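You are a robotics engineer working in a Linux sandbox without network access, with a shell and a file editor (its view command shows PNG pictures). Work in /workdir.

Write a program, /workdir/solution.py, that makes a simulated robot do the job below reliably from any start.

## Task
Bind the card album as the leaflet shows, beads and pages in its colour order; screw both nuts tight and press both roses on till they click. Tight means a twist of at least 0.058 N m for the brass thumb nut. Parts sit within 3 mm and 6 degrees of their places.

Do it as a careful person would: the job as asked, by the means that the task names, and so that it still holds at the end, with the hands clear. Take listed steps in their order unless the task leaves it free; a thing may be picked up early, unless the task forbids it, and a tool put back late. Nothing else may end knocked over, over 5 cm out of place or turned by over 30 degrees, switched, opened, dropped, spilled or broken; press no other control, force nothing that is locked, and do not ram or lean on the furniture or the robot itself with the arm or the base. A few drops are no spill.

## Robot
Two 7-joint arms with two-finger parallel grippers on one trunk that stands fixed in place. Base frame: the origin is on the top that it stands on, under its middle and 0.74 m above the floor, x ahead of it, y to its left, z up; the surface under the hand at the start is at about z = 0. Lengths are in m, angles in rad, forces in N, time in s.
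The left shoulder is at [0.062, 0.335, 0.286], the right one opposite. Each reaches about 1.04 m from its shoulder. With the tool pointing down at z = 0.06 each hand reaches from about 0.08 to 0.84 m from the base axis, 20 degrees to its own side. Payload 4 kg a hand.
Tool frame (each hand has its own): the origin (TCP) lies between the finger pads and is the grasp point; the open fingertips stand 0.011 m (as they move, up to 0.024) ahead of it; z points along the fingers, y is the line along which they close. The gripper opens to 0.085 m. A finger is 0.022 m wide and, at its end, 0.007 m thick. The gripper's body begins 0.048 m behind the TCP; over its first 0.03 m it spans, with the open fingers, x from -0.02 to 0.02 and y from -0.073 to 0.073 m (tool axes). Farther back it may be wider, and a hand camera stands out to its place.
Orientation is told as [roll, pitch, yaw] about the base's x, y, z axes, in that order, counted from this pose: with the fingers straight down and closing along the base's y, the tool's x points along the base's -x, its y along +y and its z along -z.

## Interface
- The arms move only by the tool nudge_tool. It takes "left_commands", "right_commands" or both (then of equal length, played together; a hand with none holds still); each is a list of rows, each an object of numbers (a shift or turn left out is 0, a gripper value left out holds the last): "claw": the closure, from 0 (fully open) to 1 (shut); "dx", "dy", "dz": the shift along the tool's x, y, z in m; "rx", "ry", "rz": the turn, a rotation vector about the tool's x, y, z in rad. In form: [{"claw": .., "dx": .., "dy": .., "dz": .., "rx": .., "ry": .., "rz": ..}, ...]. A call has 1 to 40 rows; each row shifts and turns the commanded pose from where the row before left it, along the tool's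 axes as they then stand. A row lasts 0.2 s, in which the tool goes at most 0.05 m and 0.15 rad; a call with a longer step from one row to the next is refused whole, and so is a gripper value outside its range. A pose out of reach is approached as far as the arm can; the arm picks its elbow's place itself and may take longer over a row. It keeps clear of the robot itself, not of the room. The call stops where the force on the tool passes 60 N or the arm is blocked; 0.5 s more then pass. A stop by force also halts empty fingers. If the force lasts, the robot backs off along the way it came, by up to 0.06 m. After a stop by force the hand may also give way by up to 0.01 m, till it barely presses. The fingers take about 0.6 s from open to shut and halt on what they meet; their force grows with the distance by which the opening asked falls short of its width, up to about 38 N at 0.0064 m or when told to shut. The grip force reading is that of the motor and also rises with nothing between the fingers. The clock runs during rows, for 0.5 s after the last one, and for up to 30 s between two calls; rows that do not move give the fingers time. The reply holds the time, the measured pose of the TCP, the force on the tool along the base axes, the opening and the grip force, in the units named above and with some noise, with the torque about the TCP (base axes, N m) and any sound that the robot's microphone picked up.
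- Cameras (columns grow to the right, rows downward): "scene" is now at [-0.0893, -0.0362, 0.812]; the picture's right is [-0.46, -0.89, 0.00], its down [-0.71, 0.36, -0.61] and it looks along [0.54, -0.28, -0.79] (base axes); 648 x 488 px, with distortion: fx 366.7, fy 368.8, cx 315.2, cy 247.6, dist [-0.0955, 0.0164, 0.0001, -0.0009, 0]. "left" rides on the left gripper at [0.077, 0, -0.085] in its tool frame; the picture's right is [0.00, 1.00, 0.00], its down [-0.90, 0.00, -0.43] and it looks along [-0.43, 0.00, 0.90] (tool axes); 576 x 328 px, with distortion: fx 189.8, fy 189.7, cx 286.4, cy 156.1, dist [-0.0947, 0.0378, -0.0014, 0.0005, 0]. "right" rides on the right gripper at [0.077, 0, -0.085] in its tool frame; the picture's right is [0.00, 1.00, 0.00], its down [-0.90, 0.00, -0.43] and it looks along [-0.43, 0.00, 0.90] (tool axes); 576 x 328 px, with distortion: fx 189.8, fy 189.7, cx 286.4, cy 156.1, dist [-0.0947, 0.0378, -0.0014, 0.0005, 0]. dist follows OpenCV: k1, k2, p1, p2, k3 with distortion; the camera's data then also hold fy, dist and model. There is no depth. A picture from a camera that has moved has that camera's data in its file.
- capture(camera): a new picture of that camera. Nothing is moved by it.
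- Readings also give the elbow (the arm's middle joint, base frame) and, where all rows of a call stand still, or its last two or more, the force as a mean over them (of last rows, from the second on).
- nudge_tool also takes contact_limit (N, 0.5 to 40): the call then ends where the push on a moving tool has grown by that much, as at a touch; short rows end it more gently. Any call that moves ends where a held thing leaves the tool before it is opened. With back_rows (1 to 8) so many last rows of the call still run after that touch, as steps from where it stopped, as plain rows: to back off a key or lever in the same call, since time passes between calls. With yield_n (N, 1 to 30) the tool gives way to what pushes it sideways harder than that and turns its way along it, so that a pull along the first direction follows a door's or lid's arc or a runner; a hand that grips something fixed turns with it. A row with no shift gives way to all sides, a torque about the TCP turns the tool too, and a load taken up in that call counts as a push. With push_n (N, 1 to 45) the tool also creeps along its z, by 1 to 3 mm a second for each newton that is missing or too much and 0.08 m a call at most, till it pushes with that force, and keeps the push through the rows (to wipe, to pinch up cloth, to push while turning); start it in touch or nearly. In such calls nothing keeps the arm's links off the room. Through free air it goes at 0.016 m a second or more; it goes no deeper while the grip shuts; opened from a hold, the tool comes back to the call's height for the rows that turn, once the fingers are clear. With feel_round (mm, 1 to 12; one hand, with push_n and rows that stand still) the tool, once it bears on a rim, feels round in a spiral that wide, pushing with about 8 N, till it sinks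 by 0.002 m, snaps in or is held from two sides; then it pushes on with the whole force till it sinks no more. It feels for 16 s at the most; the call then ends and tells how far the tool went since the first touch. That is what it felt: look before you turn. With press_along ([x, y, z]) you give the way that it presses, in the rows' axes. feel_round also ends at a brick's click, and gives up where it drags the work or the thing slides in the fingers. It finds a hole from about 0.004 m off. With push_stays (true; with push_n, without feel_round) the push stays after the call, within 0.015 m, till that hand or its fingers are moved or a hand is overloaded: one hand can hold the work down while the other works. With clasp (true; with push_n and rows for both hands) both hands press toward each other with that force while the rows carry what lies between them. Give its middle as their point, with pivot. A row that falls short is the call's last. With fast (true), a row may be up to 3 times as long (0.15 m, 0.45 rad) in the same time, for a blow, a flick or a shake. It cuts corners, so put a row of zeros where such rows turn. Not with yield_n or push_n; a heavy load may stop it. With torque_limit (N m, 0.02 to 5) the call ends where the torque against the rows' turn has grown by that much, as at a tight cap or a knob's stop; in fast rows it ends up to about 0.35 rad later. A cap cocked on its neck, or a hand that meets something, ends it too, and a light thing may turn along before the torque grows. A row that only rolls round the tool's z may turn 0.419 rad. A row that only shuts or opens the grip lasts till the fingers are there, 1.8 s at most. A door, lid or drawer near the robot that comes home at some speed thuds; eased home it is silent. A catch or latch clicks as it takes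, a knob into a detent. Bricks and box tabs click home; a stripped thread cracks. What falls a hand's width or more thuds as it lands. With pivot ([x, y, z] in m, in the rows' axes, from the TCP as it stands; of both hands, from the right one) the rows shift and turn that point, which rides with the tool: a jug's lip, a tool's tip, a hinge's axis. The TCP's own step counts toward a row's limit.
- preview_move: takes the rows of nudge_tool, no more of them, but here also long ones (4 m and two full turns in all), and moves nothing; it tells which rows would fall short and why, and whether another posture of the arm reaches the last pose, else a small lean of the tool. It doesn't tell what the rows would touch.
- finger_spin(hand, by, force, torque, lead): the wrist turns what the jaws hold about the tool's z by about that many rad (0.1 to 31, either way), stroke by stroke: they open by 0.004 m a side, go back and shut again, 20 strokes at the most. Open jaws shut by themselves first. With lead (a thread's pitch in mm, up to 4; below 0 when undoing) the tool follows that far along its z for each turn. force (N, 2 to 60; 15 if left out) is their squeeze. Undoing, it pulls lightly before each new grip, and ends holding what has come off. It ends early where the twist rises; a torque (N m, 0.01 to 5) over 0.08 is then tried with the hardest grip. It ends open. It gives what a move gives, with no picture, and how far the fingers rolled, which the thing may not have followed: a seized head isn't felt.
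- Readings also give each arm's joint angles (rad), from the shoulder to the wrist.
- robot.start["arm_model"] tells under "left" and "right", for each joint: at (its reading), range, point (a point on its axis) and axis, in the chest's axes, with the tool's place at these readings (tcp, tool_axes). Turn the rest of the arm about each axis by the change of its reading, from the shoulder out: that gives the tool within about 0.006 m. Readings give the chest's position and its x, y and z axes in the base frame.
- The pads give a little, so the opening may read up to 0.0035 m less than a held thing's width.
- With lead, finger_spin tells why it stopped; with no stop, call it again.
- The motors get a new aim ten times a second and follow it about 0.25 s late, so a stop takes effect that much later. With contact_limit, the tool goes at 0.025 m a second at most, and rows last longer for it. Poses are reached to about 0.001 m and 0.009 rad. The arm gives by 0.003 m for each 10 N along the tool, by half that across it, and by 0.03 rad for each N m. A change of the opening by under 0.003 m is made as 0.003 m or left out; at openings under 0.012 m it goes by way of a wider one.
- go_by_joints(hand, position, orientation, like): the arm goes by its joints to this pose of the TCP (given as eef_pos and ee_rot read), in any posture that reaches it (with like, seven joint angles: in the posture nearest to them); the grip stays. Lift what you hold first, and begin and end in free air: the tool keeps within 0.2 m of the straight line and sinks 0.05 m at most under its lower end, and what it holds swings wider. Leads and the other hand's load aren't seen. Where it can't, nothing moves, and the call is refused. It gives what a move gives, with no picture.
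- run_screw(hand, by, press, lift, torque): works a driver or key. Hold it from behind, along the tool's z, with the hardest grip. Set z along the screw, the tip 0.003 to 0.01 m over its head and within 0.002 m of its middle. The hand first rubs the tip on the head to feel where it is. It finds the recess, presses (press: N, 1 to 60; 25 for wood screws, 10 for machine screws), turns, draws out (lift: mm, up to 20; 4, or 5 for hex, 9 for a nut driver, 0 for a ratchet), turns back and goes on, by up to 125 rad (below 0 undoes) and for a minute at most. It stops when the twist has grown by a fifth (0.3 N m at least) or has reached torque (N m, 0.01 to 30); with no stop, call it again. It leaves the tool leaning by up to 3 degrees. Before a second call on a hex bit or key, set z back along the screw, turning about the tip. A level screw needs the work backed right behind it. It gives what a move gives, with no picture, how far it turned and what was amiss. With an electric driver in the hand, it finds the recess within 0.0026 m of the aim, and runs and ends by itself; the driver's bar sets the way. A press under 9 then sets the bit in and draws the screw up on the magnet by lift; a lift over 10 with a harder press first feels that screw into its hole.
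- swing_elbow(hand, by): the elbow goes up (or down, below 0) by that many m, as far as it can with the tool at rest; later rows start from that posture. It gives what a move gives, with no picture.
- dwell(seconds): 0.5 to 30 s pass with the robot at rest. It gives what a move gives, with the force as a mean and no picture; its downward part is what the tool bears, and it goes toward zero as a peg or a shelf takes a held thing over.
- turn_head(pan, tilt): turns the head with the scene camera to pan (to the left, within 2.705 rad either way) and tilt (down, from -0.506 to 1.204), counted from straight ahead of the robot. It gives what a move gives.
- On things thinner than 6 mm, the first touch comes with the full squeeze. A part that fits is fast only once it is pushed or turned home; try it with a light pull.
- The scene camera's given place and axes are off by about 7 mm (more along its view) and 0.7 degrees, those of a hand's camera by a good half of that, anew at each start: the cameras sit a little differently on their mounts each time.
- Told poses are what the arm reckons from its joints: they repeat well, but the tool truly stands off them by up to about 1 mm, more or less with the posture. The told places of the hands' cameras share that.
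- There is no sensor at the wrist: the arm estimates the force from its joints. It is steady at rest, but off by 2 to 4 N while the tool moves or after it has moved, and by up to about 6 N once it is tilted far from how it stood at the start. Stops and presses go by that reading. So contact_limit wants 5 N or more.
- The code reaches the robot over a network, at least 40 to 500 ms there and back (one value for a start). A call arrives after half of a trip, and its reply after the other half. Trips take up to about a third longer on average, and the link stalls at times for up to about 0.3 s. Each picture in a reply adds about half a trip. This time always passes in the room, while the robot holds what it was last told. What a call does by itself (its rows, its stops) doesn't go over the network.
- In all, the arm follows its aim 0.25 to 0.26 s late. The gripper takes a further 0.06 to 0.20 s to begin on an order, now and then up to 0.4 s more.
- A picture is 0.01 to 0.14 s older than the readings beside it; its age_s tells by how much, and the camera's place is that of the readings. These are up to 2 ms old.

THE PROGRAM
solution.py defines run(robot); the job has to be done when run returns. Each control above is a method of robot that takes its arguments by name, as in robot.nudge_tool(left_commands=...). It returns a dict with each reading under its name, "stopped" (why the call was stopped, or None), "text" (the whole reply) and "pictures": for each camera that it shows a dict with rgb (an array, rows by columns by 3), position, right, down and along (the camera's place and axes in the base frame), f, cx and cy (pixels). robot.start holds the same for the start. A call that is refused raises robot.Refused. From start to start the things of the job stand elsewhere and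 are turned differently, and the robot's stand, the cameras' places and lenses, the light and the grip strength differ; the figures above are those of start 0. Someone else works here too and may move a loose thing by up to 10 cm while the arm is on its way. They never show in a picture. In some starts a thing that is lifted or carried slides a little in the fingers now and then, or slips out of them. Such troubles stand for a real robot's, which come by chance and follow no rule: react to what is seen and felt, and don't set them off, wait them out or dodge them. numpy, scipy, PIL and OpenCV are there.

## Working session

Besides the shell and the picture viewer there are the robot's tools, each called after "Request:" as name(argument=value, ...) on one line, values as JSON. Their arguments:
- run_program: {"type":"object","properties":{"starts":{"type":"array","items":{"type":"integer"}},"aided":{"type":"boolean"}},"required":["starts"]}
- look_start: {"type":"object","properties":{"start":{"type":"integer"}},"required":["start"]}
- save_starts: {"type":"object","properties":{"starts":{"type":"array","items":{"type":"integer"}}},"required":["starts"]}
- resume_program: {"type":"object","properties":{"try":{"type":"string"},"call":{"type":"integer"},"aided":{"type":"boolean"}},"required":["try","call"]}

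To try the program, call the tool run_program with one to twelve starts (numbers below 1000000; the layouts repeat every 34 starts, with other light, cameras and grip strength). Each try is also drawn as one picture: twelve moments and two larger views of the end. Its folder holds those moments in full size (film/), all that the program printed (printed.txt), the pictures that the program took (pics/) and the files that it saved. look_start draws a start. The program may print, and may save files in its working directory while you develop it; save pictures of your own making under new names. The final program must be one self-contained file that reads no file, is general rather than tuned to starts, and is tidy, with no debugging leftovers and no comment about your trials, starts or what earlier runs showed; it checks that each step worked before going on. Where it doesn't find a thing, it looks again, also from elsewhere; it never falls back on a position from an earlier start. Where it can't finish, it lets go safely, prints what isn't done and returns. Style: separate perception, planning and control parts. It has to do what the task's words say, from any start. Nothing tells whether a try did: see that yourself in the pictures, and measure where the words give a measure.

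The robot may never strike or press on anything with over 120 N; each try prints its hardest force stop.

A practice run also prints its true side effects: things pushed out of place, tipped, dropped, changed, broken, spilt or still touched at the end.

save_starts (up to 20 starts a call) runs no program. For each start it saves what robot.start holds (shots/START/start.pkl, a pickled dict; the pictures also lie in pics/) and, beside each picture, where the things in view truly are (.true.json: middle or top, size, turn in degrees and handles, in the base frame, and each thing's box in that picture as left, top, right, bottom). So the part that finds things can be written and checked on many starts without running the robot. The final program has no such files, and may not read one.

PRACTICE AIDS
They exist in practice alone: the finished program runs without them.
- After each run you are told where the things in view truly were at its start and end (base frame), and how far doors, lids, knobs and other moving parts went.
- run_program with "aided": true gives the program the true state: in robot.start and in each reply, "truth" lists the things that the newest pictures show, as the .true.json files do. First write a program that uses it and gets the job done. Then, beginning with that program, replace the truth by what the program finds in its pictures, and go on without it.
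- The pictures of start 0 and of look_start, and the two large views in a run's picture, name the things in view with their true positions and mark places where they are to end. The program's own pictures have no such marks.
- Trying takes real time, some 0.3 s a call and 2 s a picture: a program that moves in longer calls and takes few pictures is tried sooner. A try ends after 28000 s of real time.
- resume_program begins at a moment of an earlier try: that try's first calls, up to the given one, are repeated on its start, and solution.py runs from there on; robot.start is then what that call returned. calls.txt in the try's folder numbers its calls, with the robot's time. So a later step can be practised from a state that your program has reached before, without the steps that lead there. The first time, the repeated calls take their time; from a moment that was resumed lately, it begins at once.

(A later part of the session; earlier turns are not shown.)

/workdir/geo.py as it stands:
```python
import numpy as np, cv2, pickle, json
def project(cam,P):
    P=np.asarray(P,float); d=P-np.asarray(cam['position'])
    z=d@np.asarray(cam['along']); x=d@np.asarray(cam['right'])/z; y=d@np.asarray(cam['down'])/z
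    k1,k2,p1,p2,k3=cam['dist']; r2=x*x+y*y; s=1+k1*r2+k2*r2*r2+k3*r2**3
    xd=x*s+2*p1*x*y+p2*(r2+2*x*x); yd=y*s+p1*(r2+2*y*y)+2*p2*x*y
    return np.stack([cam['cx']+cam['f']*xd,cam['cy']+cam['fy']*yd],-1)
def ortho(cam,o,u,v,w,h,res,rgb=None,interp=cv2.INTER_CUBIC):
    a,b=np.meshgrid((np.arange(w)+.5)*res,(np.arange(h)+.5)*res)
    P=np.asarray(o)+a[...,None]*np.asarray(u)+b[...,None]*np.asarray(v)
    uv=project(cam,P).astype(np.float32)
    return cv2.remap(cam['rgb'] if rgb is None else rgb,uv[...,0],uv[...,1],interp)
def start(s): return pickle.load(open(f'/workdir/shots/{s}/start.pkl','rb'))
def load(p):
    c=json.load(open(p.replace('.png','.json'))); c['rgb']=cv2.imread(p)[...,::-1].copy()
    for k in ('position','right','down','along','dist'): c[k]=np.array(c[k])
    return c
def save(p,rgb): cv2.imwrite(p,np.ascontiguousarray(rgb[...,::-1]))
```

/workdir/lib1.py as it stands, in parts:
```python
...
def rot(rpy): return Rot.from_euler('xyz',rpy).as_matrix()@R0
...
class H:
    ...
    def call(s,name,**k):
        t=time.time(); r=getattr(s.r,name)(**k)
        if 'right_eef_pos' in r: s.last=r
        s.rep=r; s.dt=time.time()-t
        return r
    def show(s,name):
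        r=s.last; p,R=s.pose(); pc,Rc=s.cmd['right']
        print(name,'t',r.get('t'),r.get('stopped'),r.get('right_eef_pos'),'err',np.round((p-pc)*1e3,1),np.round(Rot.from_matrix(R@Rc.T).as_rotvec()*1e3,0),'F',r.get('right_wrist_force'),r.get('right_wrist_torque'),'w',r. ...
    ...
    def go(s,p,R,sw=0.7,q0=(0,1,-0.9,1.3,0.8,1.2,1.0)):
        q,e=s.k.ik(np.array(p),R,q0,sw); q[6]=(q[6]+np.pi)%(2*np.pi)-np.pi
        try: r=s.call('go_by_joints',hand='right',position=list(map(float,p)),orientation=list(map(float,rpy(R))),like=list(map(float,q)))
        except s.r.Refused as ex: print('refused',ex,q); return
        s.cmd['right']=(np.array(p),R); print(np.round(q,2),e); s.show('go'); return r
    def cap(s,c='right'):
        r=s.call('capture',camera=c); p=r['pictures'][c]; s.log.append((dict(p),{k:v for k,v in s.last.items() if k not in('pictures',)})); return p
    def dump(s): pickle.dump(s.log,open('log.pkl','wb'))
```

Request:
run_program(starts=[12,1], aided=true)

```text
start 12: the program ran to its end; ended at 72 s after 49 calls; force stops 0; side effects: none; picture: runs/005_start12/film.png
truly, at the start (base frame, m): album back cover middle [0.563, -0.152, 0.044], turned -1.0 degrees; spacer bead middle [0.624, -0.043, 0.011], turned 45.0 degrees; spacer bead middle [0.713, -0.365, 0.011], turned 161.0 degrees; album page middle [0.838, -0.085, 0.012], turned -166.0 degrees; spacer bead middle [0.778, -0.333, 0.011], turned 45.0 degrees; spacer bead middle [0.452, -0.376, 0.011], turned -6.0 degrees; album page middle [0.286, -0.272, 0.012], turned -4.0 degrees; spacer bead middle [0.691, -0.037, 0.011], turned -155.0 degrees; spacer bead middle [0.74, -0.237, 0.011], turned -28.0 degrees; album page middle [0.288, -0.112, 0.012],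 turned 0.0 degrees; spacer bead middle [0.403, -0.167, 0.011], turned 111.0 degrees; spacer bead middle [0.47, -0.256, 0.011], turned 5.0 degrees; album page middle [0.896, -0.289, 0.012], turned -136.0 degrees; spacer bead middle [0.268, -0.361, 0.011], turned -26.0 degrees; spacer bead middle [0.665, -0.26, 0.011], turned -101.0 degrees; album front cover middle [0.56, -0.312, 0.013], turned 0.0 degrees
truly, at the end (base frame, m): album back cover middle [0.563, -0.152, 0.044], turned -1.0 degrees; spacer bead middle [0.624, -0.043, 0.011], turned 45.0 degrees; spacer bead middle [0.713, -0.365, 0.011], turned 161.0 degrees; album page middle [0.838, -0.085, 0.012], turned -166.0 degrees; spacer bead middle [0.778, -0.333, 0.011], turned 45.0 degrees; spacer bead middle [0.452, -0.376, 0.011], turned -6.0 degrees; album page middle [0.286, -0.272, 0.012], turned -4.0 degrees; spacer bead middle [0.691, -0.037, 0.011], turned -155.0 degrees; album page middle [0.288, -0.112, 0.012], turned 0.0 degrees; spacer bead middle [0.403, -0.167, 0.011], turned 111.0 degrees; spacer bead middle [0.47, -0.256, 0.011], turned 5.0 degrees; album page middle [0.896, -0.289, 0.012], turned -136.0 degrees; spacer bead middle [0.268, -0.361, 0.011], turned -26.0 degrees; spacer bead middle [0.665, -0.26, 0.011], turned -101.0 degrees; album front cover middle [0.56, -0.312, 0.013], turned 0.0 degrees; brass thumb nut middle [0.693, -0.113, 0.013], turned -62.0 degrees
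3. -2.] F [-1.0, -1.0, -1.5] [0.08, -0.16, 0.09] w 0.0851 0.0 q [-0.1  1.  -0.8  1.3  0.7  1.1  2.3] sw 0.68 2.0
move1 t 59.0 None [0.6005, -0.1502, 0.0896] err [ 0.1 -0.2 -0.4] [ 3. -3. -2.] F [-1.3, -0.5, -1.7] [0.04, -0.17, 0.04] w 0.0851 0.2 q [-0.1  1.  -0.8  1.3  0.7  1.1  2.3] sw 0.68 2.2
move1 t 59.8 None [0.6003, -0.1504, 0.0876] err [-0.1 -0.4 -0.4] [ 2. -3. -2.] F [-0.6, 0.0, -2.4] [-0.08, -0.01, 0.2] w 0.0851 0.0 q [-0.1  1.  -0.8  1.3  0.7  1.1  2.3] sw 0.68 1.9
move1 t 60.5 None [0.6003, -0.1504, 0.088] err [-0.1 -0.4  0. ] [ 3. -3. -4.] F [-0.6, -0.1, -2.2] [-0.08, -0.02, 0.21] w 0.0851 0.1 q [-0.1  1.  -0.8  1.3  0.7  1.1  2.3] sw 0.68 2.7
move1 t 61.3 None [0.6003, -0.1504, 0.0879] err [-0.1 -0.4 -0.1] [ 3. -3. -6.] F [-0.7, -0.2, -2.3] [-0.04, -0.01, 0.21] w 0.0851 0.0 q [-0.1  1.  -0.8  1.3  0.7  1.1  2.3] sw 0.68 2.0
move1 t 62.1 None [0.6004, -0.1504, 0.0879] err [ 0.  -0.4 -0.1] [ 3. -3. -1.] F [-1.1, 0.5, -2.3] [-0.11, -0.13, 0.19] w 0.0851 0.1 q [-0.1  1.  -0.8  1.3  0.7  1.1  2.3] sw 0.68 1.9
move1 t 62.9 None [0.6003, -0.1504, 0.0878] err [-0.1 -0.4 -0.2] [ 3. -3.  3.] F [-1.0, 0.5, -2.2] [-0.1, -0.12, 0.19] w 0.0851 0.1 q [-0.1  1.  -0.8  1.3  0.7  1.1  2.3] sw 0.68 1.9
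move1 t 63.7 None [0.6003, -0.1504, 0.0877] err [-0.1 -0.4 -0.3] [ 3. -4. -2.] F [-0.6, -0.7, -2.1] [0.19, -0.01, 0.19] w 0.0851 0.1 q [-0.1  1.  -0.8  1.3  0.7  1.1  2.3] sw 0.68 2.1
move1 t 65.4 None [0.6003, -0.1504, 0.0878] err [-0.1 -0.4 -0.2] [ 3. -4. -2.] F [-0.4, -0.9, -1.9] [0.22, 0.02, 0.19] w 0.0851 0.1 q [-0.1  1.  -0.8  1.3  0.7  1.1  2.3] sw 0.68 4.4
move1 t 67.3 None [0.6004, -0.1504, 0.0878] err [ 0.  -0.4 -0.2] [ 3. -4. -2.] F [-0.5, -0.6, -1.9] [0.18, 0.02, 0.19] w 0.0425 0.0 q [-0.1  1.  -0.8  1.3  0.7  1.1  2.3] sw 0.68 4.3
move1 t 68.2 None [0.6004, -0.1504, 0.0878] err [ 0.  -0.4 -0.2] [ 3. -4. -2.] F [-0.5, -0.8, -1.9] [0.2, 0.0, 0.19] w 0.0255 0.0 q [-0.1  1.  -0.8  1.3  0.7  1.1  2.3] sw 0.68 2.7
move1 t 69.4 None [0.6004, -0.1504, 0.0878] err [ 0.  -0.4 -0.2] [ 3. -4. -2.] F [-0.5, -0.6, -2.0] [0.17, 0.02, 0.19] w 0.0163 0.0 q [-0.1  1.  -0.8  1.3  0.7  1.1  2.3] sw 0.68 2.4
move1 t 70.3 None [0.6004, -0.1504, 0.0878] err [ 0.  -0.4 -0.2] [ 3. -4. -2.] F [-0.7, -0.9, -1.9] [0.22, -0.01, 0.21] w 0.0092 0.0 q [-0.1  1.  -0.8  1.3  0.7  1.1  2.3] sw 0.68 2.8
move1 t 71.5 None [0.6004, -0.1504, 0.0878] err [ 0.  -0.4 -0.2] [ 3. -4. -2.] F [-0.6, -0.7, -1.9] [0.19, 0.01, 0.2] w 0.0 20.0 q [-0.1  1.  -0.8  1.3  0.7  1.1  2.3] sw 0.68 3.3
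taken

start 1: the program ran to its end; ended at 89 s after 49 calls; force stops 0; side effects: none; picture: runs/005_start1/film.png
truly, at the start (base frame, m): album back cover middle [0.56, -0.15, 0.044], turned 0.0 degrees; spacer bead middle [0.525, -0.048, 0.011], turned -25.0 degrees; spacer bead middle [0.667, -0.346, 0.011], turned -180.0 degrees; album page middle [0.89, -0.06, 0.012], turned -33.0 degrees; spacer bead middle [0.69, -0.388, 0.008], turned -83.0 degrees; spacer bead middle [0.397, -0.385, 0.009], turned -131.0 degrees; album page middle [0.294, -0.298, 0.012], turned 172.0 degrees; spacer bead middle [0.458, -0.076, 0.011], turned -65.0 degrees; spacer bead middle [0.742, -0.33, 0.011], turned -169.0 degrees; album page middle [0.285, -0.115, 0.012], turned 1.0 degrees; spacer bead middle [0.408, -0.25, 0.011], turned -161.0 degrees; spacer bead middle [0.446, -0.252, 0.011], turned -114.0 degrees; album page middle [0.902, -0.281, 0.012], turned 179.0 degrees; spacer bead middle [0.423, -0.344, 0.011], turned -75.0 degrees; spacer bead middle [0.452, -0.39, 0.005], turned 56.0 degrees; album front cover middle [0.56, -0.31, 0.013], turned 1.0 degrees
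truly, at the end (base frame, m): album back cover middle [0.56, -0.15, 0.044], turned 0.0 degrees; spacer bead middle [0.525, -0.048, 0.011], turned -25.0 degrees; spacer bead middle [0.667, -0.346, 0.011], turned -180.0 degrees; album page middle [0.89, -0.06, 0.012], turned -33.0 degrees; spacer bead middle [0.69, -0.388, 0.008], turned -83.0 degrees; spacer bead middle [0.397, -0.385, 0.009], turned -131.0 degrees; album page middle [0.294, -0.298, 0.012], turned 172.0 degrees; spacer bead middle [0.458, -0.076, 0.011], turned -65.0 degrees; spacer bead middle [0.742, -0.33, 0.011], turned -169.0 degrees; album page middle [0.285, -0.115, 0.012], turned 1.0 degrees; spacer bead middle [0.408, -0.25, 0.011], turned -161.0 degrees; spacer bead middle [0.446, -0.252, 0.011], turned -114.0 degrees; album page middle [0.902, -0.281, 0.012], turned 179.0 degrees; spacer bead middle [0.423, -0.344, 0.011], turned -75.0 degrees; spacer bead middle [0.452, -0.39, 0.005], turned 56.0 degrees; album front cover middle [0.56, -0.31, 0.013], turned 1.0 degrees
] [ 0.  3. -2.] F [-0.1, -0.6, 0.0] [0.17, -0.13, -0.16] w 0.0852 0.1 q [-0.1  1.  -0.8  1.3  0.7  1.2  2.3] sw 0.68 2.3
move1 t 73.3 None [0.6005, -0.15, 0.0896] err [ 0.1  0.  -0.4] [ 0.  3. -2.] F [-0.2, -0.2, 0.2] [0.06, -0.09, -0.12] w 0.0852 0.1 q [-0.1  1.  -0.8  1.3  0.7  1.2  2.3] sw 0.68 3.1
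move1 t 74.3 None [0.6004, -0.1503, 0.0876] err [ 0.  -0.3 -0.4] [ 0.  3. -2.] F [0.9, -1.0, 1.2] [0.15, 0.0, -0.11] w 0.0852 0.0 q [-0.1  1.  -0.8  1.3  0.7  1.2  2.3] sw 0.68 2.7
move1 t 75.3 None [0.6004, -0.1503, 0.0878] err [ 0.  -0.3 -0.2] [-0.  3. -4.] F [0.9, -1.0, 1.2] [0.18, -0.01, -0.13] w 0.0852 0.0 q [-0.1  1.  -0.8  1.3  0.7  1.2  2.3] sw 0.68 2.4
move1 t 76.2 None [0.6004, -0.1502, 0.0877] err [ 0.  -0.2 -0.3] [-0.  3. -6.] F [0.8, -1.0, 1.2] [0.18, -0.02, -0.11] w 0.0852 0.1 q [-0.1  1.  -0.8  1.3  0.7  1.2  2.3] sw 0.68 2.9
move1 t 77.1 None [0.6004, -0.1503, 0.0877] err [ 0.  -0.3 -0.3] [-0.  3. -1.] F [0.0, -1.6, 1.3] [0.34, -0.1, -0.13] w 0.0852 0.1 q [-0.1  1.  -0.8  1.3  0.7  1.2  2.3] sw 0.68 2.2
move1 t 78.1 None [0.6004, -0.1503, 0.0877] err [ 0.  -0.3 -0.3] [-0.  3.  3.] F [0.0, -1.6, 1.3] [0.32, -0.09, -0.14] w 0.0852 0.1 q [-0.1  1.  -0.8  1.3  0.7  1.2  2.3] sw 0.68 2.3
move1 t 79.0 None [0.6003, -0.1502, 0.0876] err [-0.1 -0.2 -0.4] [ 0.  4. -2.] F [0.1, -0.8, 1.0] [0.27, -0.07, -0.15] w 0.0852 0.1 q [-0.1  1.  -0.8  1.3  0.7  1.2  2.3] sw 0.68 3.2
move1 t 81.0 None [0.6004, -0.1503, 0.0877] err [ 0.  -0.3 -0.3] [ 0.  4. -2.] F [0.1, -0.8, 0.9] [0.28, -0.06, -0.16] w 0.0852 0.1 q [-0.1  1.  -0.8  1.3  0.7  1.2  2.3] sw 0.68 5.0
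move1 t 83.2 None [0.6004, -0.1503, 0.0877] err [ 0.  -0.3 -0.3] [ 0.  4. -2.] F [0.1, -0.9, 1.1] [0.27, -0.06, -0.14] w 0.0423 0.1 q [-0.1  1.  -0.8  1.3  0.7  1.2  2.3] sw 0.68 4.8
move1 t 84.4 None [0.6004, -0.1503, 0.0877] err [ 0.  -0.3 -0.3] [ 0.  4. -2.] F [0.1, -0.8, 1.0] [0.27, -0.06, -0.14] w 0.0252 0.1 q [-0.1  1.  -0.8  1.3  0.7  1.2  2.3] sw 0.68 3.6
move1 t 85.9 None [0.6004, -0.1503, 0.0877] err [ 0.  -0.3 -0.3] [ 0.  4. -2.] F [0.1, -0.7, 1.0] [0.27, -0.06, -0.14] w 0.0172 0.0 q [-0.1  1.  -0.8  1.3  0.7  1.2  2.3] sw 0.68 3.0
move1 t 87.0 None [0.6004, -0.1503, 0.0877] err [ 0.  -0.3 -0.3] [ 0.  4. -2.] F [0.0, -0.8, 1.0] [0.28, -0.07, -0.13] w 0.0088 0.1 q [-0.1  1.  -0.8  1.3  0.7  1.2  2.3] sw 0.68 3.3
move1 t 88.2 None [0.6004, -0.1503, 0.0877] err [ 0.  -0.3 -0.3] [ 0.  4. -2.] F [0.1, -0.8, 1.0] [0.28, -0.07, -0.14] w 0.0 20.1 q [-0.1  1.  -0.8  1.3  0.7  1.2  2.3] sw 0.68 3.0
taken
```

```bash
cd /workdir; ls runs; cat runs/*_start12/printed.txt
```

```text
002_start1
004_start0
005_start1
005_start12
move3 t 1.3 None [0.3833, -0.3853, 0.3252] err [0.1 0.1 0. ] [0. 0. 0.] F [0.0, 0.0, -0.5] [0.01, 0.0, 0.0] w 0.0851 0.0 q [ 1.9 -0.7  1.2  1.8  0.7  1.7  2.4] sw 1.12 3.7
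[0.151, 0.3121, 0.6959] [0.255, 0.227, -0.253, 1.15, 0.056, 1.772, 2.651]
[-0.64  0.55 -1.35  1.59  0.54  1.44  2.39] 9.541323044870431e-06
go t 8.5 None [0.4499, -0.2498, 0.3004] err [-0.1  0.2  0.4] [ 2. -1.  2.] F [-2.2, -0.2, -0.6] [-0.03, -0.36, 0.14] w 0.0851 0.1 q [-0.6  0.5 -1.3  1.6  0.5  1.4  2.4] sw 0.69 19.1
t: 8.5
left_eef_pos: [0.4195, 0.1606, 0.4496]
left_ee_rot: [0.0, 0.0, 0.0]
left_wrist_force: [-2.4, -2.2, -1.0]
left_wrist_torque: [0.3, -0.32, 0.01]
left_gripper_width: 0.0851
left_gripper_force: 0.0
left_joint angles: [0.257, 0.227, -0.253, 1.15, 0.058, 1.772, 2.651]
left_elbow: [0.1519, 0.3119, 0.6959]
right_eef_pos: [0.4499, -0.2498, 0.3004]
right_ee_rot: [0.002, -0.001, 0.002]
right_wrist_force: [-2.2, -0.2, -0.6]
right_wrist_torque: [-0.03, -0.36, 0.14]
right_gripper_width: 0.0851
right_gripper_force: 0.1
right_joint angles: [-0.642, 0.541, -1.34, 1.592, 0.531, 1.433, 2.402]
right_elbow: [0.223, -0.4652, 0.6499]
chest position: [0.0002, 0.0, 0.2859]
chest axes: [[1.0, 0.0, 0.0], [0.0, 1.0, 0.0], [0.0, 0.0, 1.0]]
head pan, tilt: [-0.232, 0.929]
move4 t 10.1 None [0.6196, -0.2196, 0.2795] err [-0.4  0.4 -0.5] [-0.  5.  2.] F [-0.5, -1.0, -1.8] [0.01, -0.11, 0.1] w 0.0851 0.1 q [-0.2  0.9 -1.1  1.   0.7  1.6  2.5] sw 0.87 3.6
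move4 t 12.3 None [0.7435, -0.2195, 0.2262] err [-16.5   0.5   6.2] [ 0. -3.  2.] F [-1.5, 1.4, -2.9] [-0.23, -0.25, 0.21] w 0.0851 0.0 q [ 0.2  1.2 -0.9  0.   0.9  1.9  3. ] sw 1.34 5.4
move2 t 16.0 None [0.5634, -0.2, 0.1352] err [-16.6   0.    5.2] [ 0. -3.  2.] F [-1.4, -0.9, -1.2] [0.24, -0.25, 0.2] w 0.0851 0.1 q [-0.3  0.9 -1.1  1.5  0.9  1.3  2.2] sw 0.86 8.9
[-0.26  0.86 -0.95  1.53  0.74  1.14  0.73] 1.64273420715233e-06
go t 21.2 None [0.5503, -0.2002, 0.1308] err [ 0.3 -0.2  0.8] [-0.  4.  5.] F [-1.1, 0.0, -0.8] [-0.04, -0.13, 0.14] w 0.0851 0.0 q [-0.3  0.9 -0.9  1.5  0.7  1.1  0.7] sw 0.69 12.6
[-0.31  0.8  -1.01  1.71  0.76  1.08 -0.95] 1.2056320725029047e-05
go t 26.9 None [0.4999, -0.1995, 0.1303] err [-0.1  0.5  0.3] [-2. -4.  4.] F [0.5, 0.2, -1.1] [0.09, -0.04, 0.22] w 0.0851 0.1 q [-0.3  0.8 -1.   1.7  0.7  1.1 -0.9] sw 0.65 14.5
move4 t 28.8 None [0.5508, -0.2296, 0.1302] err [0.8 0.4 0.2] [ 2. -2.  2.] F [-0.5, -1.0, -1.2] [0.11, 0.09, 0.07] w 0.0851 0.1 q [ 0.3  0.6  0.2  1.6 -0.1  0.9 -1.5] sw -0.1 5.3
[-0.05  1.1  -0.77  0.87  0.44  1.81  2.62] 1.7326420746455207e-06
go t 41.5 None [0.5497, -0.2002, 0.1495] err [-0.3 -0.2 -0.5] [-5. -1. -2.] F [-1.1, -1.5, -1.1] [0.14, -0.14, 0.04] w 0.0851 0.1 q [-0.1  1.1 -0.8  0.9  0.4  1.8  2.6] sw 0.71 32.6
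[-0.38  0.74 -1.11  1.93  1.27  0.87  1.75] 5.0487596340853536e-06
go t 45.2 None [0.5502, -0.1998, 0.1503] err [0.2 0.2 0.3] [-2. -0. -1.] F [0.6, 1.1, -2.5] [-0.21, -0.16, 0.05] w 0.0851 0.0 q [-0.4  0.7 -1.1  1.9  1.2  0.8  1.8] sw 0.67 9.5
[-0.58  0.86 -0.95  1.61  0.22  0.87  2.87] 6.57727311774714e-05
go t 49.2 None [0.5495, -0.1999, 0.1497] err [-0.5  0.1 -0.3] [-3.  3. -2.] F [-1.1, 0.5, -2.6] [-0.08, -0.07, 0.12] w 0.0851 0.0 q [-0.6  0.9 -1.   1.6  0.2  0.9  2.8] sw 0.71 10.3
[-0.09  0.94 -0.87  1.28  0.71  1.24  2.35] 9.856129010862303e-05
go t 51.5 None [0.6004, -0.1501, 0.1302] err [ 0.4 -0.1  0.2] [ 2. -3. -2.] F [-2.2, 0.3, -1.8] [-0.2, -0.32, 0.08] w 0.0851 0.0 q [-0.1  0.9 -0.9  1.3  0.7  1.2  2.4] sw 0.69 5.4
move1 t 52.6 None [0.6003, -0.1499, 0.09] err [0.3 0.1 0. ] [ 2. -3. -2.] F [-0.8, 0.5, -1.3] [-0.15, -0.16, 0.23] w 0.0851 0.1 q [-0.1  1.  -0.8  1.3  0.7  1.1  2.3] sw 0.68 2.3
move1 t 53.5 None [0.5998, -0.1499, 0.0898] err [-0.2  0.1 -0.2] [ 3. -3. -2.] F [-0.3, 0.8, -0.8] [-0.17, -0.08, 0.2] w 0.0851 0.0 q [-0.1  1.  -0.8  1.3  0.7  1.1  2.3] sw 0.68 2.1
move1 t 54.3 None [0.5999, -0.1499, 0.0898] err [-0.4  0.1 -0.2] [ 3. -3. -2.] F [-0.3, 0.7, -0.9] [-0.17, -0.08, 0.19] w 0.0851 0.0 q [-0.1  1.  -0.8  1.3  0.7  1.1  2.3] sw 0.68 2.0
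move1 t 55.1 None [0.6005, -0.15, 0.0898] err [-0.1  0.  -0.2] [ 3. -3. -2.] F [0.0, -0.2, -0.7] [-0.07, 0.01, 0.12] w 0.0851 0.2 q [-0.1  1.  -0.8  1.3  0.7  1.1  2.3] sw 0.68 3.0
move1 t 55.9 None [0.6005, -0.15, 0.09] err [-0.4  0.   0. ] [ 3. -3. -2.] F [0.0, -0.1, -0.7] [-0.07, 0.0, 0.12] w 0.0851 0.0 q [-0.1  1.  -0.8  1.3  0.7  1.1  2.3] sw 0.68 1.9
move1 t 56.6 None [0.6005, -0.15, 0.09] err [0.1 0.  0. ] [ 3. -3. -2.] F [-0.1, -0.3, -0.5] [-0.06, 0.01, 0.11] w 0.0851 0.0 q [-0.1  1.  -0.8  1.3  0.7  1.1  2.3] sw 0.68 2.0
move1 t 57.4 None [0.6005, -0.15, 0.09] err [ 0.1 -0.5  0. ] [ 3. -3. -2.] F [-0.1, -0.2, -0.7] [-0.07, -0.02, 0.11] w 0.0851 0.0 q [-0.1  1.  -0.8  1.3  0.7  1.1  2.3] sw 0.68 1.9
move1 t 58.2 None [0.6006, -0.1492, 0.09] err [ 0.2 -0.2  0. ] [ 3. -3. -2.] F [-1.0, -1.0, -1.5] [0.08, -0.16, 0.09] w 0.0851 0.0 q [-0.1  1.  -0.8  1.3  0.7  1.1  2.3] sw 0.68 2.0
move1 t 59.0 None [0.6005, -0.1502, 0.0896] err [ 0.1 -0.2 -0.4] [ 3. -3. -2.] F [-1.3, -0.5, -1.7] [0.04, -0.17, 0.04] w 0.0851 0.2 q [-0.1  1.  -0.8  1.3  0.7  1.1  2.3] sw 0.68 2.2
move1 t 59.8 None [0.6003, -0.1504, 0.0876] err [-0.1 -0.4 -0.4] [ 2. -3. -2.] F [-0.6, 0.0, -2.4] [-0.08, -0.01, 0.2] w 0.0851 0.0 q [-0.1  1.  -0.8  1.3  0.7  1.1  2.3] sw 0.68 1.9
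move1 t 60.5 None [0.6003, -0.1504, 0.088] err [-0.1 -0.4  0. ] [ 3. -3. -4.] F [-0.6, -0.1, -2.2] [-0.08, -0.02, 0.21] w 0.0851 0.1 q [-0.1  1.  -0.8  1.3  0.7  1.1  2.3] sw 0.68 2.7
move1 t 61.3 None [0.6003, -0.1504, 0.0879] err [-0.1 -0.4 -0.1] [ 3. -3. -6.] F [-0.7, -0.2, -2.3] [-0.04, -0.01, 0.21] w 0.0851 0.0 q [-0.1  1.  -0.8  1.3  0.7  1.1  2.3] sw 0.68 2.0
move1 t 62.1 None [0.6004, -0.1504, 0.0879] err [ 0.  -0.4 -0.1] [ 3. -3. -1.] F [-1.1, 0.5, -2.3] [-0.11, -0.13, 0.19] w 0.0851 0.1 q [-0.1  1.  -0.8  1.3  0.7  1.1  2.3] sw 0.68 1.9
move1 t 62.9 None [0.6003, -0.1504, 0.0878] err [-0.1 -0.4 -0.2] [ 3. -3.  3.] F [-1.0, 0.5, -2.2] [-0.1, -0.12, 0.19] w 0.0851 0.1 q [-0.1  1.  -0.8  1.3  0.7  1.1  2.3] sw 0.68 1.9
move1 t 63.7 None [0.6003, -0.1504, 0.0877] err [-0.1 -0.4 -0.3] [ 3. -4. -2.] F [-0.6, -0.7, -2.1] [0.19, -0.01, 0.19] w 0.0851 0.1 q [-0.1  1.  -0.8  1.3  0.7  1.1  2.3] sw 0.68 2.1
move1 t 65.4 None [0.6003, -0.1504, 0.0878] err [-0.1 -0.4 -0.2] [ 3. -4. -2.] F [-0.4, -0.9, -1.9] [0.22, 0.02, 0.19] w 0.0851 0.1 q [-0.1  1.  -0.8  1.3  0.7  1.1  2.3] sw 0.68 4.4
move1 t 67.3 None [0.6004, -0.1504, 0.0878] err [ 0.  -0.4 -0.2] [ 3. -4. -2.] F [-0.5, -0.6, -1.9] [0.18, 0.02, 0.19] w 0.0425 0.0 q [-0.1  1.  -0.8  1.3  0.7  1.1  2.3] sw 0.68 4.3
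move1 t 68.2 None [0.6004, -0.1504, 0.0878] err [ 0.  -0.4 -0.2] [ 3. -4. -2.] F [-0.5, -0.8, -1.9] [0.2, 0.0, 0.19] w 0.0255 0.0 q [-0.1  1.  -0.8  1.3  0.7  1.1  2.3] sw 0.68 2.7
move1 t 69.4 None [0.6004, -0.1504, 0.0878] err [ 0.  -0.4 -0.2] [ 3. -4. -2.] F [-0.5, -0.6, -2.0] [0.17, 0.02, 0.19] w 0.0163 0.0 q [-0.1  1.  -0.8  1.3  0.7  1.1  2.3] sw 0.68 2.4
move1 t 70.3 None [0.6004, -0.1504, 0.0878] err [ 0.  -0.4 -0.2] [ 3. -4. -2.] F [-0.7, -0.9, -1.9] [0.22, -0.01, 0.21] w 0.0092 0.0 q [-0.1  1.  -0.8  1.3  0.7  1.1  2.3] sw 0.68 2.8
move1 t 71.5 None [0.6004, -0.1504, 0.0878] err [ 0.  -0.4 -0.2] [ 3. -4. -2.] F [-0.6, -0.7, -1.9] [0.19, 0.01, 0.2] w 0.0 20.0 q [-0.1  1.  -0.8  1.3  0.7  1.1  2.3] sw 0.68 3.3
taken
```

```bash
cd /workdir; cat > ba.py <<'E'
from geo import *
from lib1 import rot,Rot
from scipy.optimize import least_squares
from scipy.ndimage import map_coordinates
np.set_printoptions(precision=3,suppress=True,linewidth=170)
def adj(c,he):
    c=dict(c); A=np.array([c['right'],c['down'],c['along']]).T
    c['position']=c['position']+A@he[:3]; A=A@Rot.from_rotvec(he[3:]).as_matrix()
    c['right'],c['down'],c['along']=A.T; return c
def ray(c,uv):
    K=np.array([[c['f'],0,c['cx']],[0,c['fy'],c['cy']],[0,0,1]])
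    n=cv2.undistortPointsIter(np.asarray(uv,float).reshape(-1,1,2),K,c['dist'],None,None,(3,30,1e-9)).reshape(-1,2)
    return n[:,:1]*c['right']+n[:,1:]*c['down']+c['along']
def hit(c,uv,z):
    d=ray(c,uv); return c['position']+d*((z-c['position'][2])/d[:,2])[:,None]
def calib(cams,z=0.006):
    he=np.zeros(6); res=0.0006; o=np.array([0.3,-0.0,z]); W,Hh=900,660
    sift=cv2.SIFT_create(contrastThreshold=0.02)
    F=[]
    for c in cams:
        im=ortho(c,o,[1,0,0],[0,-1,0],W,Hh,res); g=cv2.cvtColor(im,cv2.COLOR_RGB2GRAY)
        m=(cv2.erode((im.max(-1)>45).astype('u1'),np.ones((15,15))))
        kp,d=sift.detectAndCompute(g,m); P=np.array([o+[(k.pt[0]+.25)*res,-(k.pt[1]+.25)*res,0] for k in kp]); F.append((P,d,project(c,P)))
    M=[]
    for i in range(len(cams)):
        for j in range(i):
            D=np.linalg.norm(F[i][0][:,None]-F[j][0][None],axis=2)<0.014
            for m in cv2.BFMatcher().knnMatch(F[i][1],F[j][1],2,mask=D.astype('u1')):
                if m and m[0].distance<150 and (len(m)<2 or m[0].distance<0.6*m[1].distance): M.append((i,j,*F[i][2][m[0].queryIdx],*F[j][2][m[0].trainIdx]))
    M=np.array(M)
    def f(he):
        cs=[adj(c,he) for c in cams]; d1=np.zeros((len(M),3));d2=d1.copy();p1=d1.copy();p2=d1.copy()
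        for i,c in enumerate(cs):
            a=M[:,0]==i;b=M[:,1]==i
            if a.any(): d1[a]=ray(c,M[a,2:4]);p1[a]=c['position']
            if b.any(): d2[b]=ray(c,M[b,4:6]);p2[b]=c['position']
        n=np.cross(d1,d2);n/=np.linalg.norm(n,axis=1)[:,None]
        return ((p1-p2)*n).sum(1)*1e3
    r=least_squares(f,he,loss='cauchy',f_scale=1,x_scale=1e-3); r=least_squares(f,r.x,loss='cauchy',f_scale=0.3,x_scale=1e-3)
    print(len(M),r.x*1e3,np.median(np.abs(r.fun)))
    return r.x
if __name__=='__main__':
  for run in ('005_start12','005_start1'):
    L=pickle.load(open(f'runs/{run}/log.pkl','rb'))
    cams=[l[0] for l in L]
    he=calib([cams[i] for i in (0,2,4,5,6,7,8,9,10,11,12)]); np.save(f'runs/{run}/he.npy',he)
    print([ (t['name'],t['size'],t['foot_top_z']) for l in L[-2:] for t in l[1].get('truth',[]) if 'bead' not in t['name']])
    if run=='005_start12':
        ims=[ortho(adj(cams[i],he),[0.48,-0.07,0.009],[1,0,0],[0,-1,0],400,800,0.0004) for i in (4,5,6,12)]
        save('v/a.png',np.hstack(ims))
E
python3 ba.py
```

```text
3349 [-2.585 -1.67   3.744  1.848 -2.973  0.876] 0.29673379800801597
[('album back cover', [0.125, 0.12, 0.077], [0.006, 0.083]), ('album page', [0.125, 0.12, 0.012], [0.006, 0.019]), ('album page', [0.125, 0.12, 0.012], [0.006, 0.019]), ('album page', [0.125, 0.12, 0.012], [0.006, 0.019]), ('album page', [0.125, 0.12, 0.012], [0.006, 0.019]), ('album front cover', [0.125, 0.12, 0.014], [0.006, 0.02]), ('album back cover', [0.125, 0.12, 0.077], [0.006, 0.083]), ('album page', [0.125, 0.12, 0.012], [0.006, 0.019]), ('album page', [0.125, 0.12, 0.012], [0.006, 0.019]), ('album page', [0.125, 0.12, 0.012], [0.006, 0.019]), ('album page', [0.125, 0.12, 0.012], [0.006, 0.019]), ('album front cover', [0.125, 0.12, 0.014], [0.006, 0.02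]), ('brass thumb nut', [0.025, 0.025, 0.013], [0.006, 0.019])]
1176 [ 1.973 -3.824  1.586  3.759  3.452 -0.36 ] 0.2363034166758624
[('album back cover', [0.125, 0.12, 0.077], [0.006, 0.083]), ('album page', [0.125, 0.12, 0.012], [0.006, 0.019]), ('album page', [0.125, 0.12, 0.012], [0.006, 0.019]), ('album page', [0.125, 0.12, 0.012], [0.006, 0.019]), ('album page', [0.125, 0.12, 0.012], [0.006, 0.019]), ('album front cover', [0.125, 0.12, 0.014], [0.006, 0.02]), ('album back cover', [0.125, 0.12, 0.077], [0.006, 0.083]), ('album page', [0.125, 0.12, 0.012], [0.006, 0.019]), ('album page', [0.125, 0.12, 0.012], [0.006, 0.019]), ('album page', [0.125, 0.12, 0.012], [0.006, 0.019]), ('album page', [0.125, 0.12, 0.012], [0.006, 0.019]), ('album front cover', [0.125, 0.12, 0.014], [0.006, 0.02])]
```

View /workdir/v/a.png

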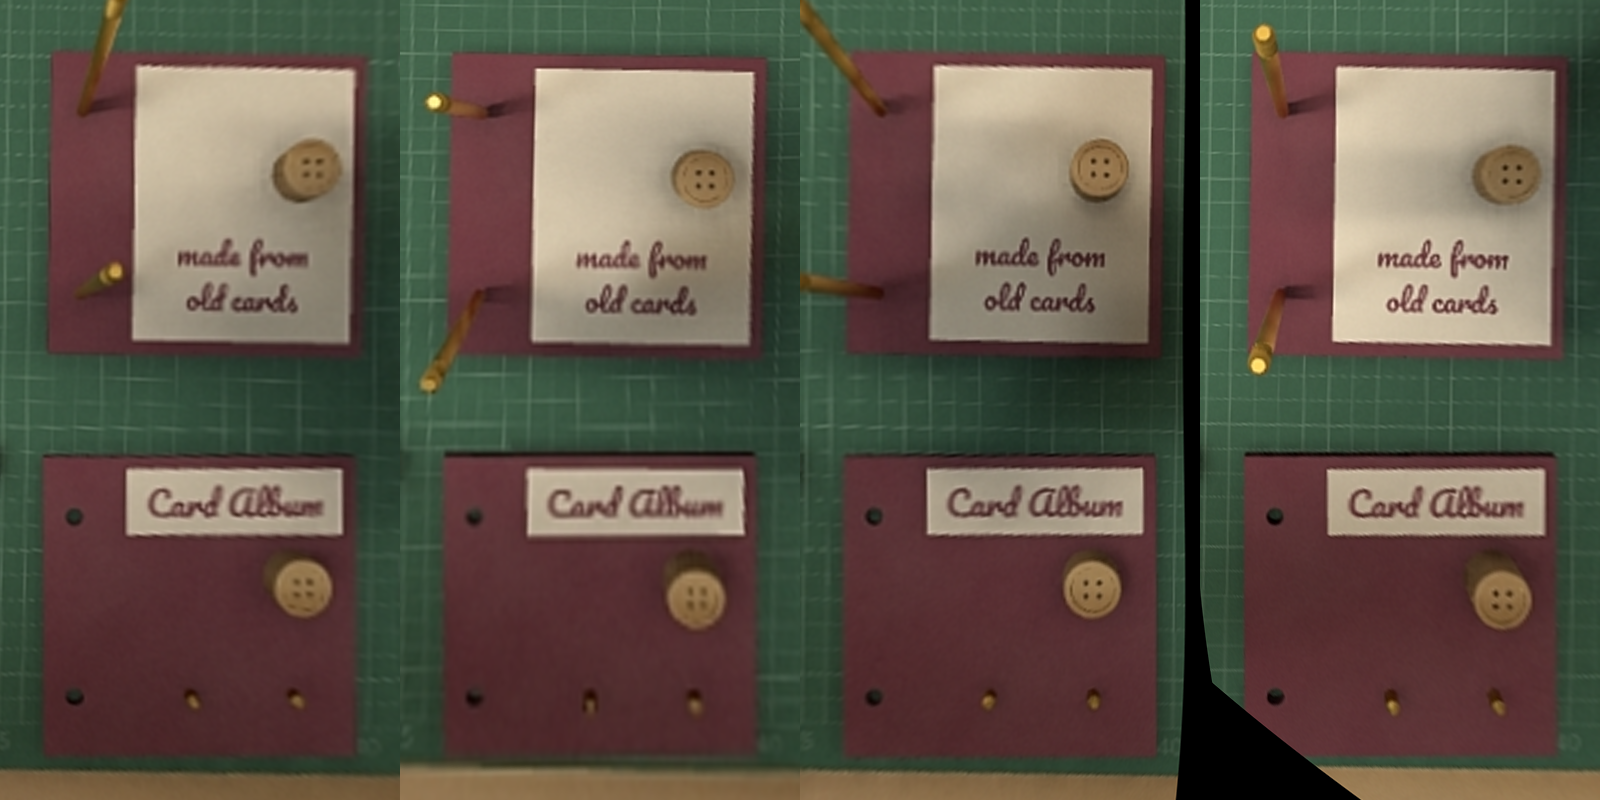

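```bash
cd /workdir; python3 - <<'E'
from ba import *
rows=[]
for run,idx,c0 in (('005_start12',(12,13),(0.563,-0.152,-1)),('005_start1',(12,13),(0.56,-0.15,0)),('004_start0',(5,6),(0.56,-0.15,0))):
    L=pickle.load(open(f'runs/{run}/log.pkl','rb'))
    he=np.load(f'runs/{run}/he.npy') if '005' in run else np.zeros(6)
    row=[]
    for i in ((5,12) if run=='005_start12' else (6,12) if '005' in run else idx):
        c=adj(L[i][0],he)
        for sy in (-1,1):
            a=np.radians(c0[2]); p=np.array([c0[0],c0[1],0.083])+Rot.from_rotvec([0,0,a]).apply([-0.0505,0.036*sy,0])
            row.append(ortho(c,p+[-0.012,0.012,0],[1,0,0],[0,-1,0],300,300,0.00008))
    rows.append(np.hstack(row))
save('v/a.png',np.vstack(rows))
E
```

```text
(no output)
```

View /workdir/v/a.png

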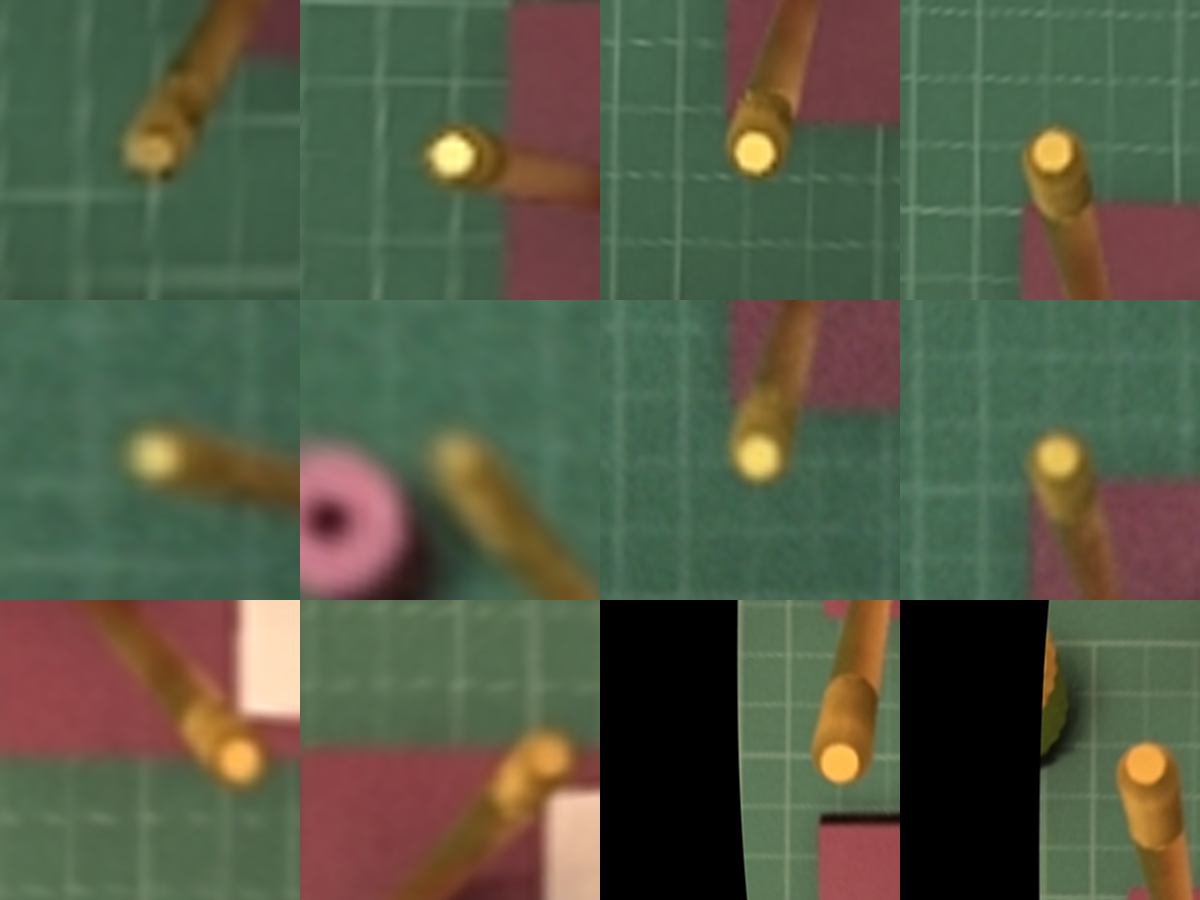

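```bash
cd /workdir; cat lib1.py > solution.py; cat >> solution.py <<'E'
def pose(yaw,tilt=0): return rot([0,0,yaw])@Rot.from_rotvec([0,tilt,0]).as_matrix()
def roll(h,a):
    n=int(np.ceil(abs(a)/0.4)); h.call('nudge_tool',right_commands=[{'rz':-a/n}]*n)
    p,R=h.cmd['right']; h.cmd['right']=(p,R@Rot.from_rotvec([0,0,-a]).as_matrix()); h.show('roll')
def run(robot):
    h=H(robot); Q=[]
    mv=h.move
    def move(*a,**k):
        a0=(h.cmd['right'],h.last['right_joint angles']); r=mv(*a,**k); Q.append((a0,h.cmd['right'],h.last['right_joint angles'])); return r
    p,R=h.pose('left')
    h.move([0.40,0.15,0.53],R,'left'); print(h.rep['left_elbow'],h.rep['left_joint angles'])
    h.go([0.30,-0.18,0.19],pose(0)); h.cap()
    move([0.48,-0.2,0.17],pose(0)); h.cap()
    move([0.66,-0.2,0.17],pose(0)); h.cap()
    move([0.83,-0.2,0.2],pose(0,0.45)); h.cap()
    move([0.56,-0.22,0.14],pose(0)); h.cap()
    roll(h,-np.pi); h.cap()
    roll(h,np.pi/2); h.cap()
    move([0.55,-0.12,0.19],pose(-np.pi/2,-1.2)); h.cap()
    h.cap('scene')
    move([0.55,-0.2,0.14],pose(-np.pi/2))
    tr={}
    for l in h.log:
        for t in l[1].get('truth',[]): tr[(t['name'],tuple(t['centre']))]=t
    print(robot.preview_move(right_commands=[{'dx':0.1,'rz':2.0},{'rz':1.0}]))
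    h.dump(); pickle.dump(Q,open('q.pkl','wb'))
    odd=[t for t in tr.values() if ('bead' in t['name'] and t['tilt']>5) or ('bead' not in t['name'] and 'album' not in t['name'])]
    odd=[t for t in odd if 0.3<np.hypot(t['centre'][0]-.06,t['centre'][1]+.335)<0.69]
    roll(h,np.pi/2-0.3)
    for t in sorted(odd,key=lambda t:t['centre'][0])[:5]:
        R=pose(-0.3); c=np.array(t['centre']); c[1]=min(c[1],-0.04); p=c-R[:,0]*0.05; p[2]=0.125
        move(p,R); p[2]=0.115; h.cap()
    h.dump(); pickle.dump(Q,open('q.pkl','wb'))
E
python3 - <<'E'
import sys; sys.path.insert(0,'/workdir')
from solution import *
print(pose(0,0.45)[:,2], pose(-np.pi/2,-1.2)[:,2],pose(-np.pi/2,-1.2)[:,0])
E
```

```text
[-0.43496553  0.         -0.9004471 ] [ 2.06954251e-16 -9.32039086e-01 -3.62357754e-01] [-8.04595844e-17  3.62357754e-01 -9.32039086e-01]
```

```bash
cd /workdir; sed -i 's/pose(0,0.45)/pose(0,-0.45)/; s/pose(-np.pi\/2,-1.2)/pose(-np.pi\/2,1.2)/' solution.py
```

```text
(no output)
```

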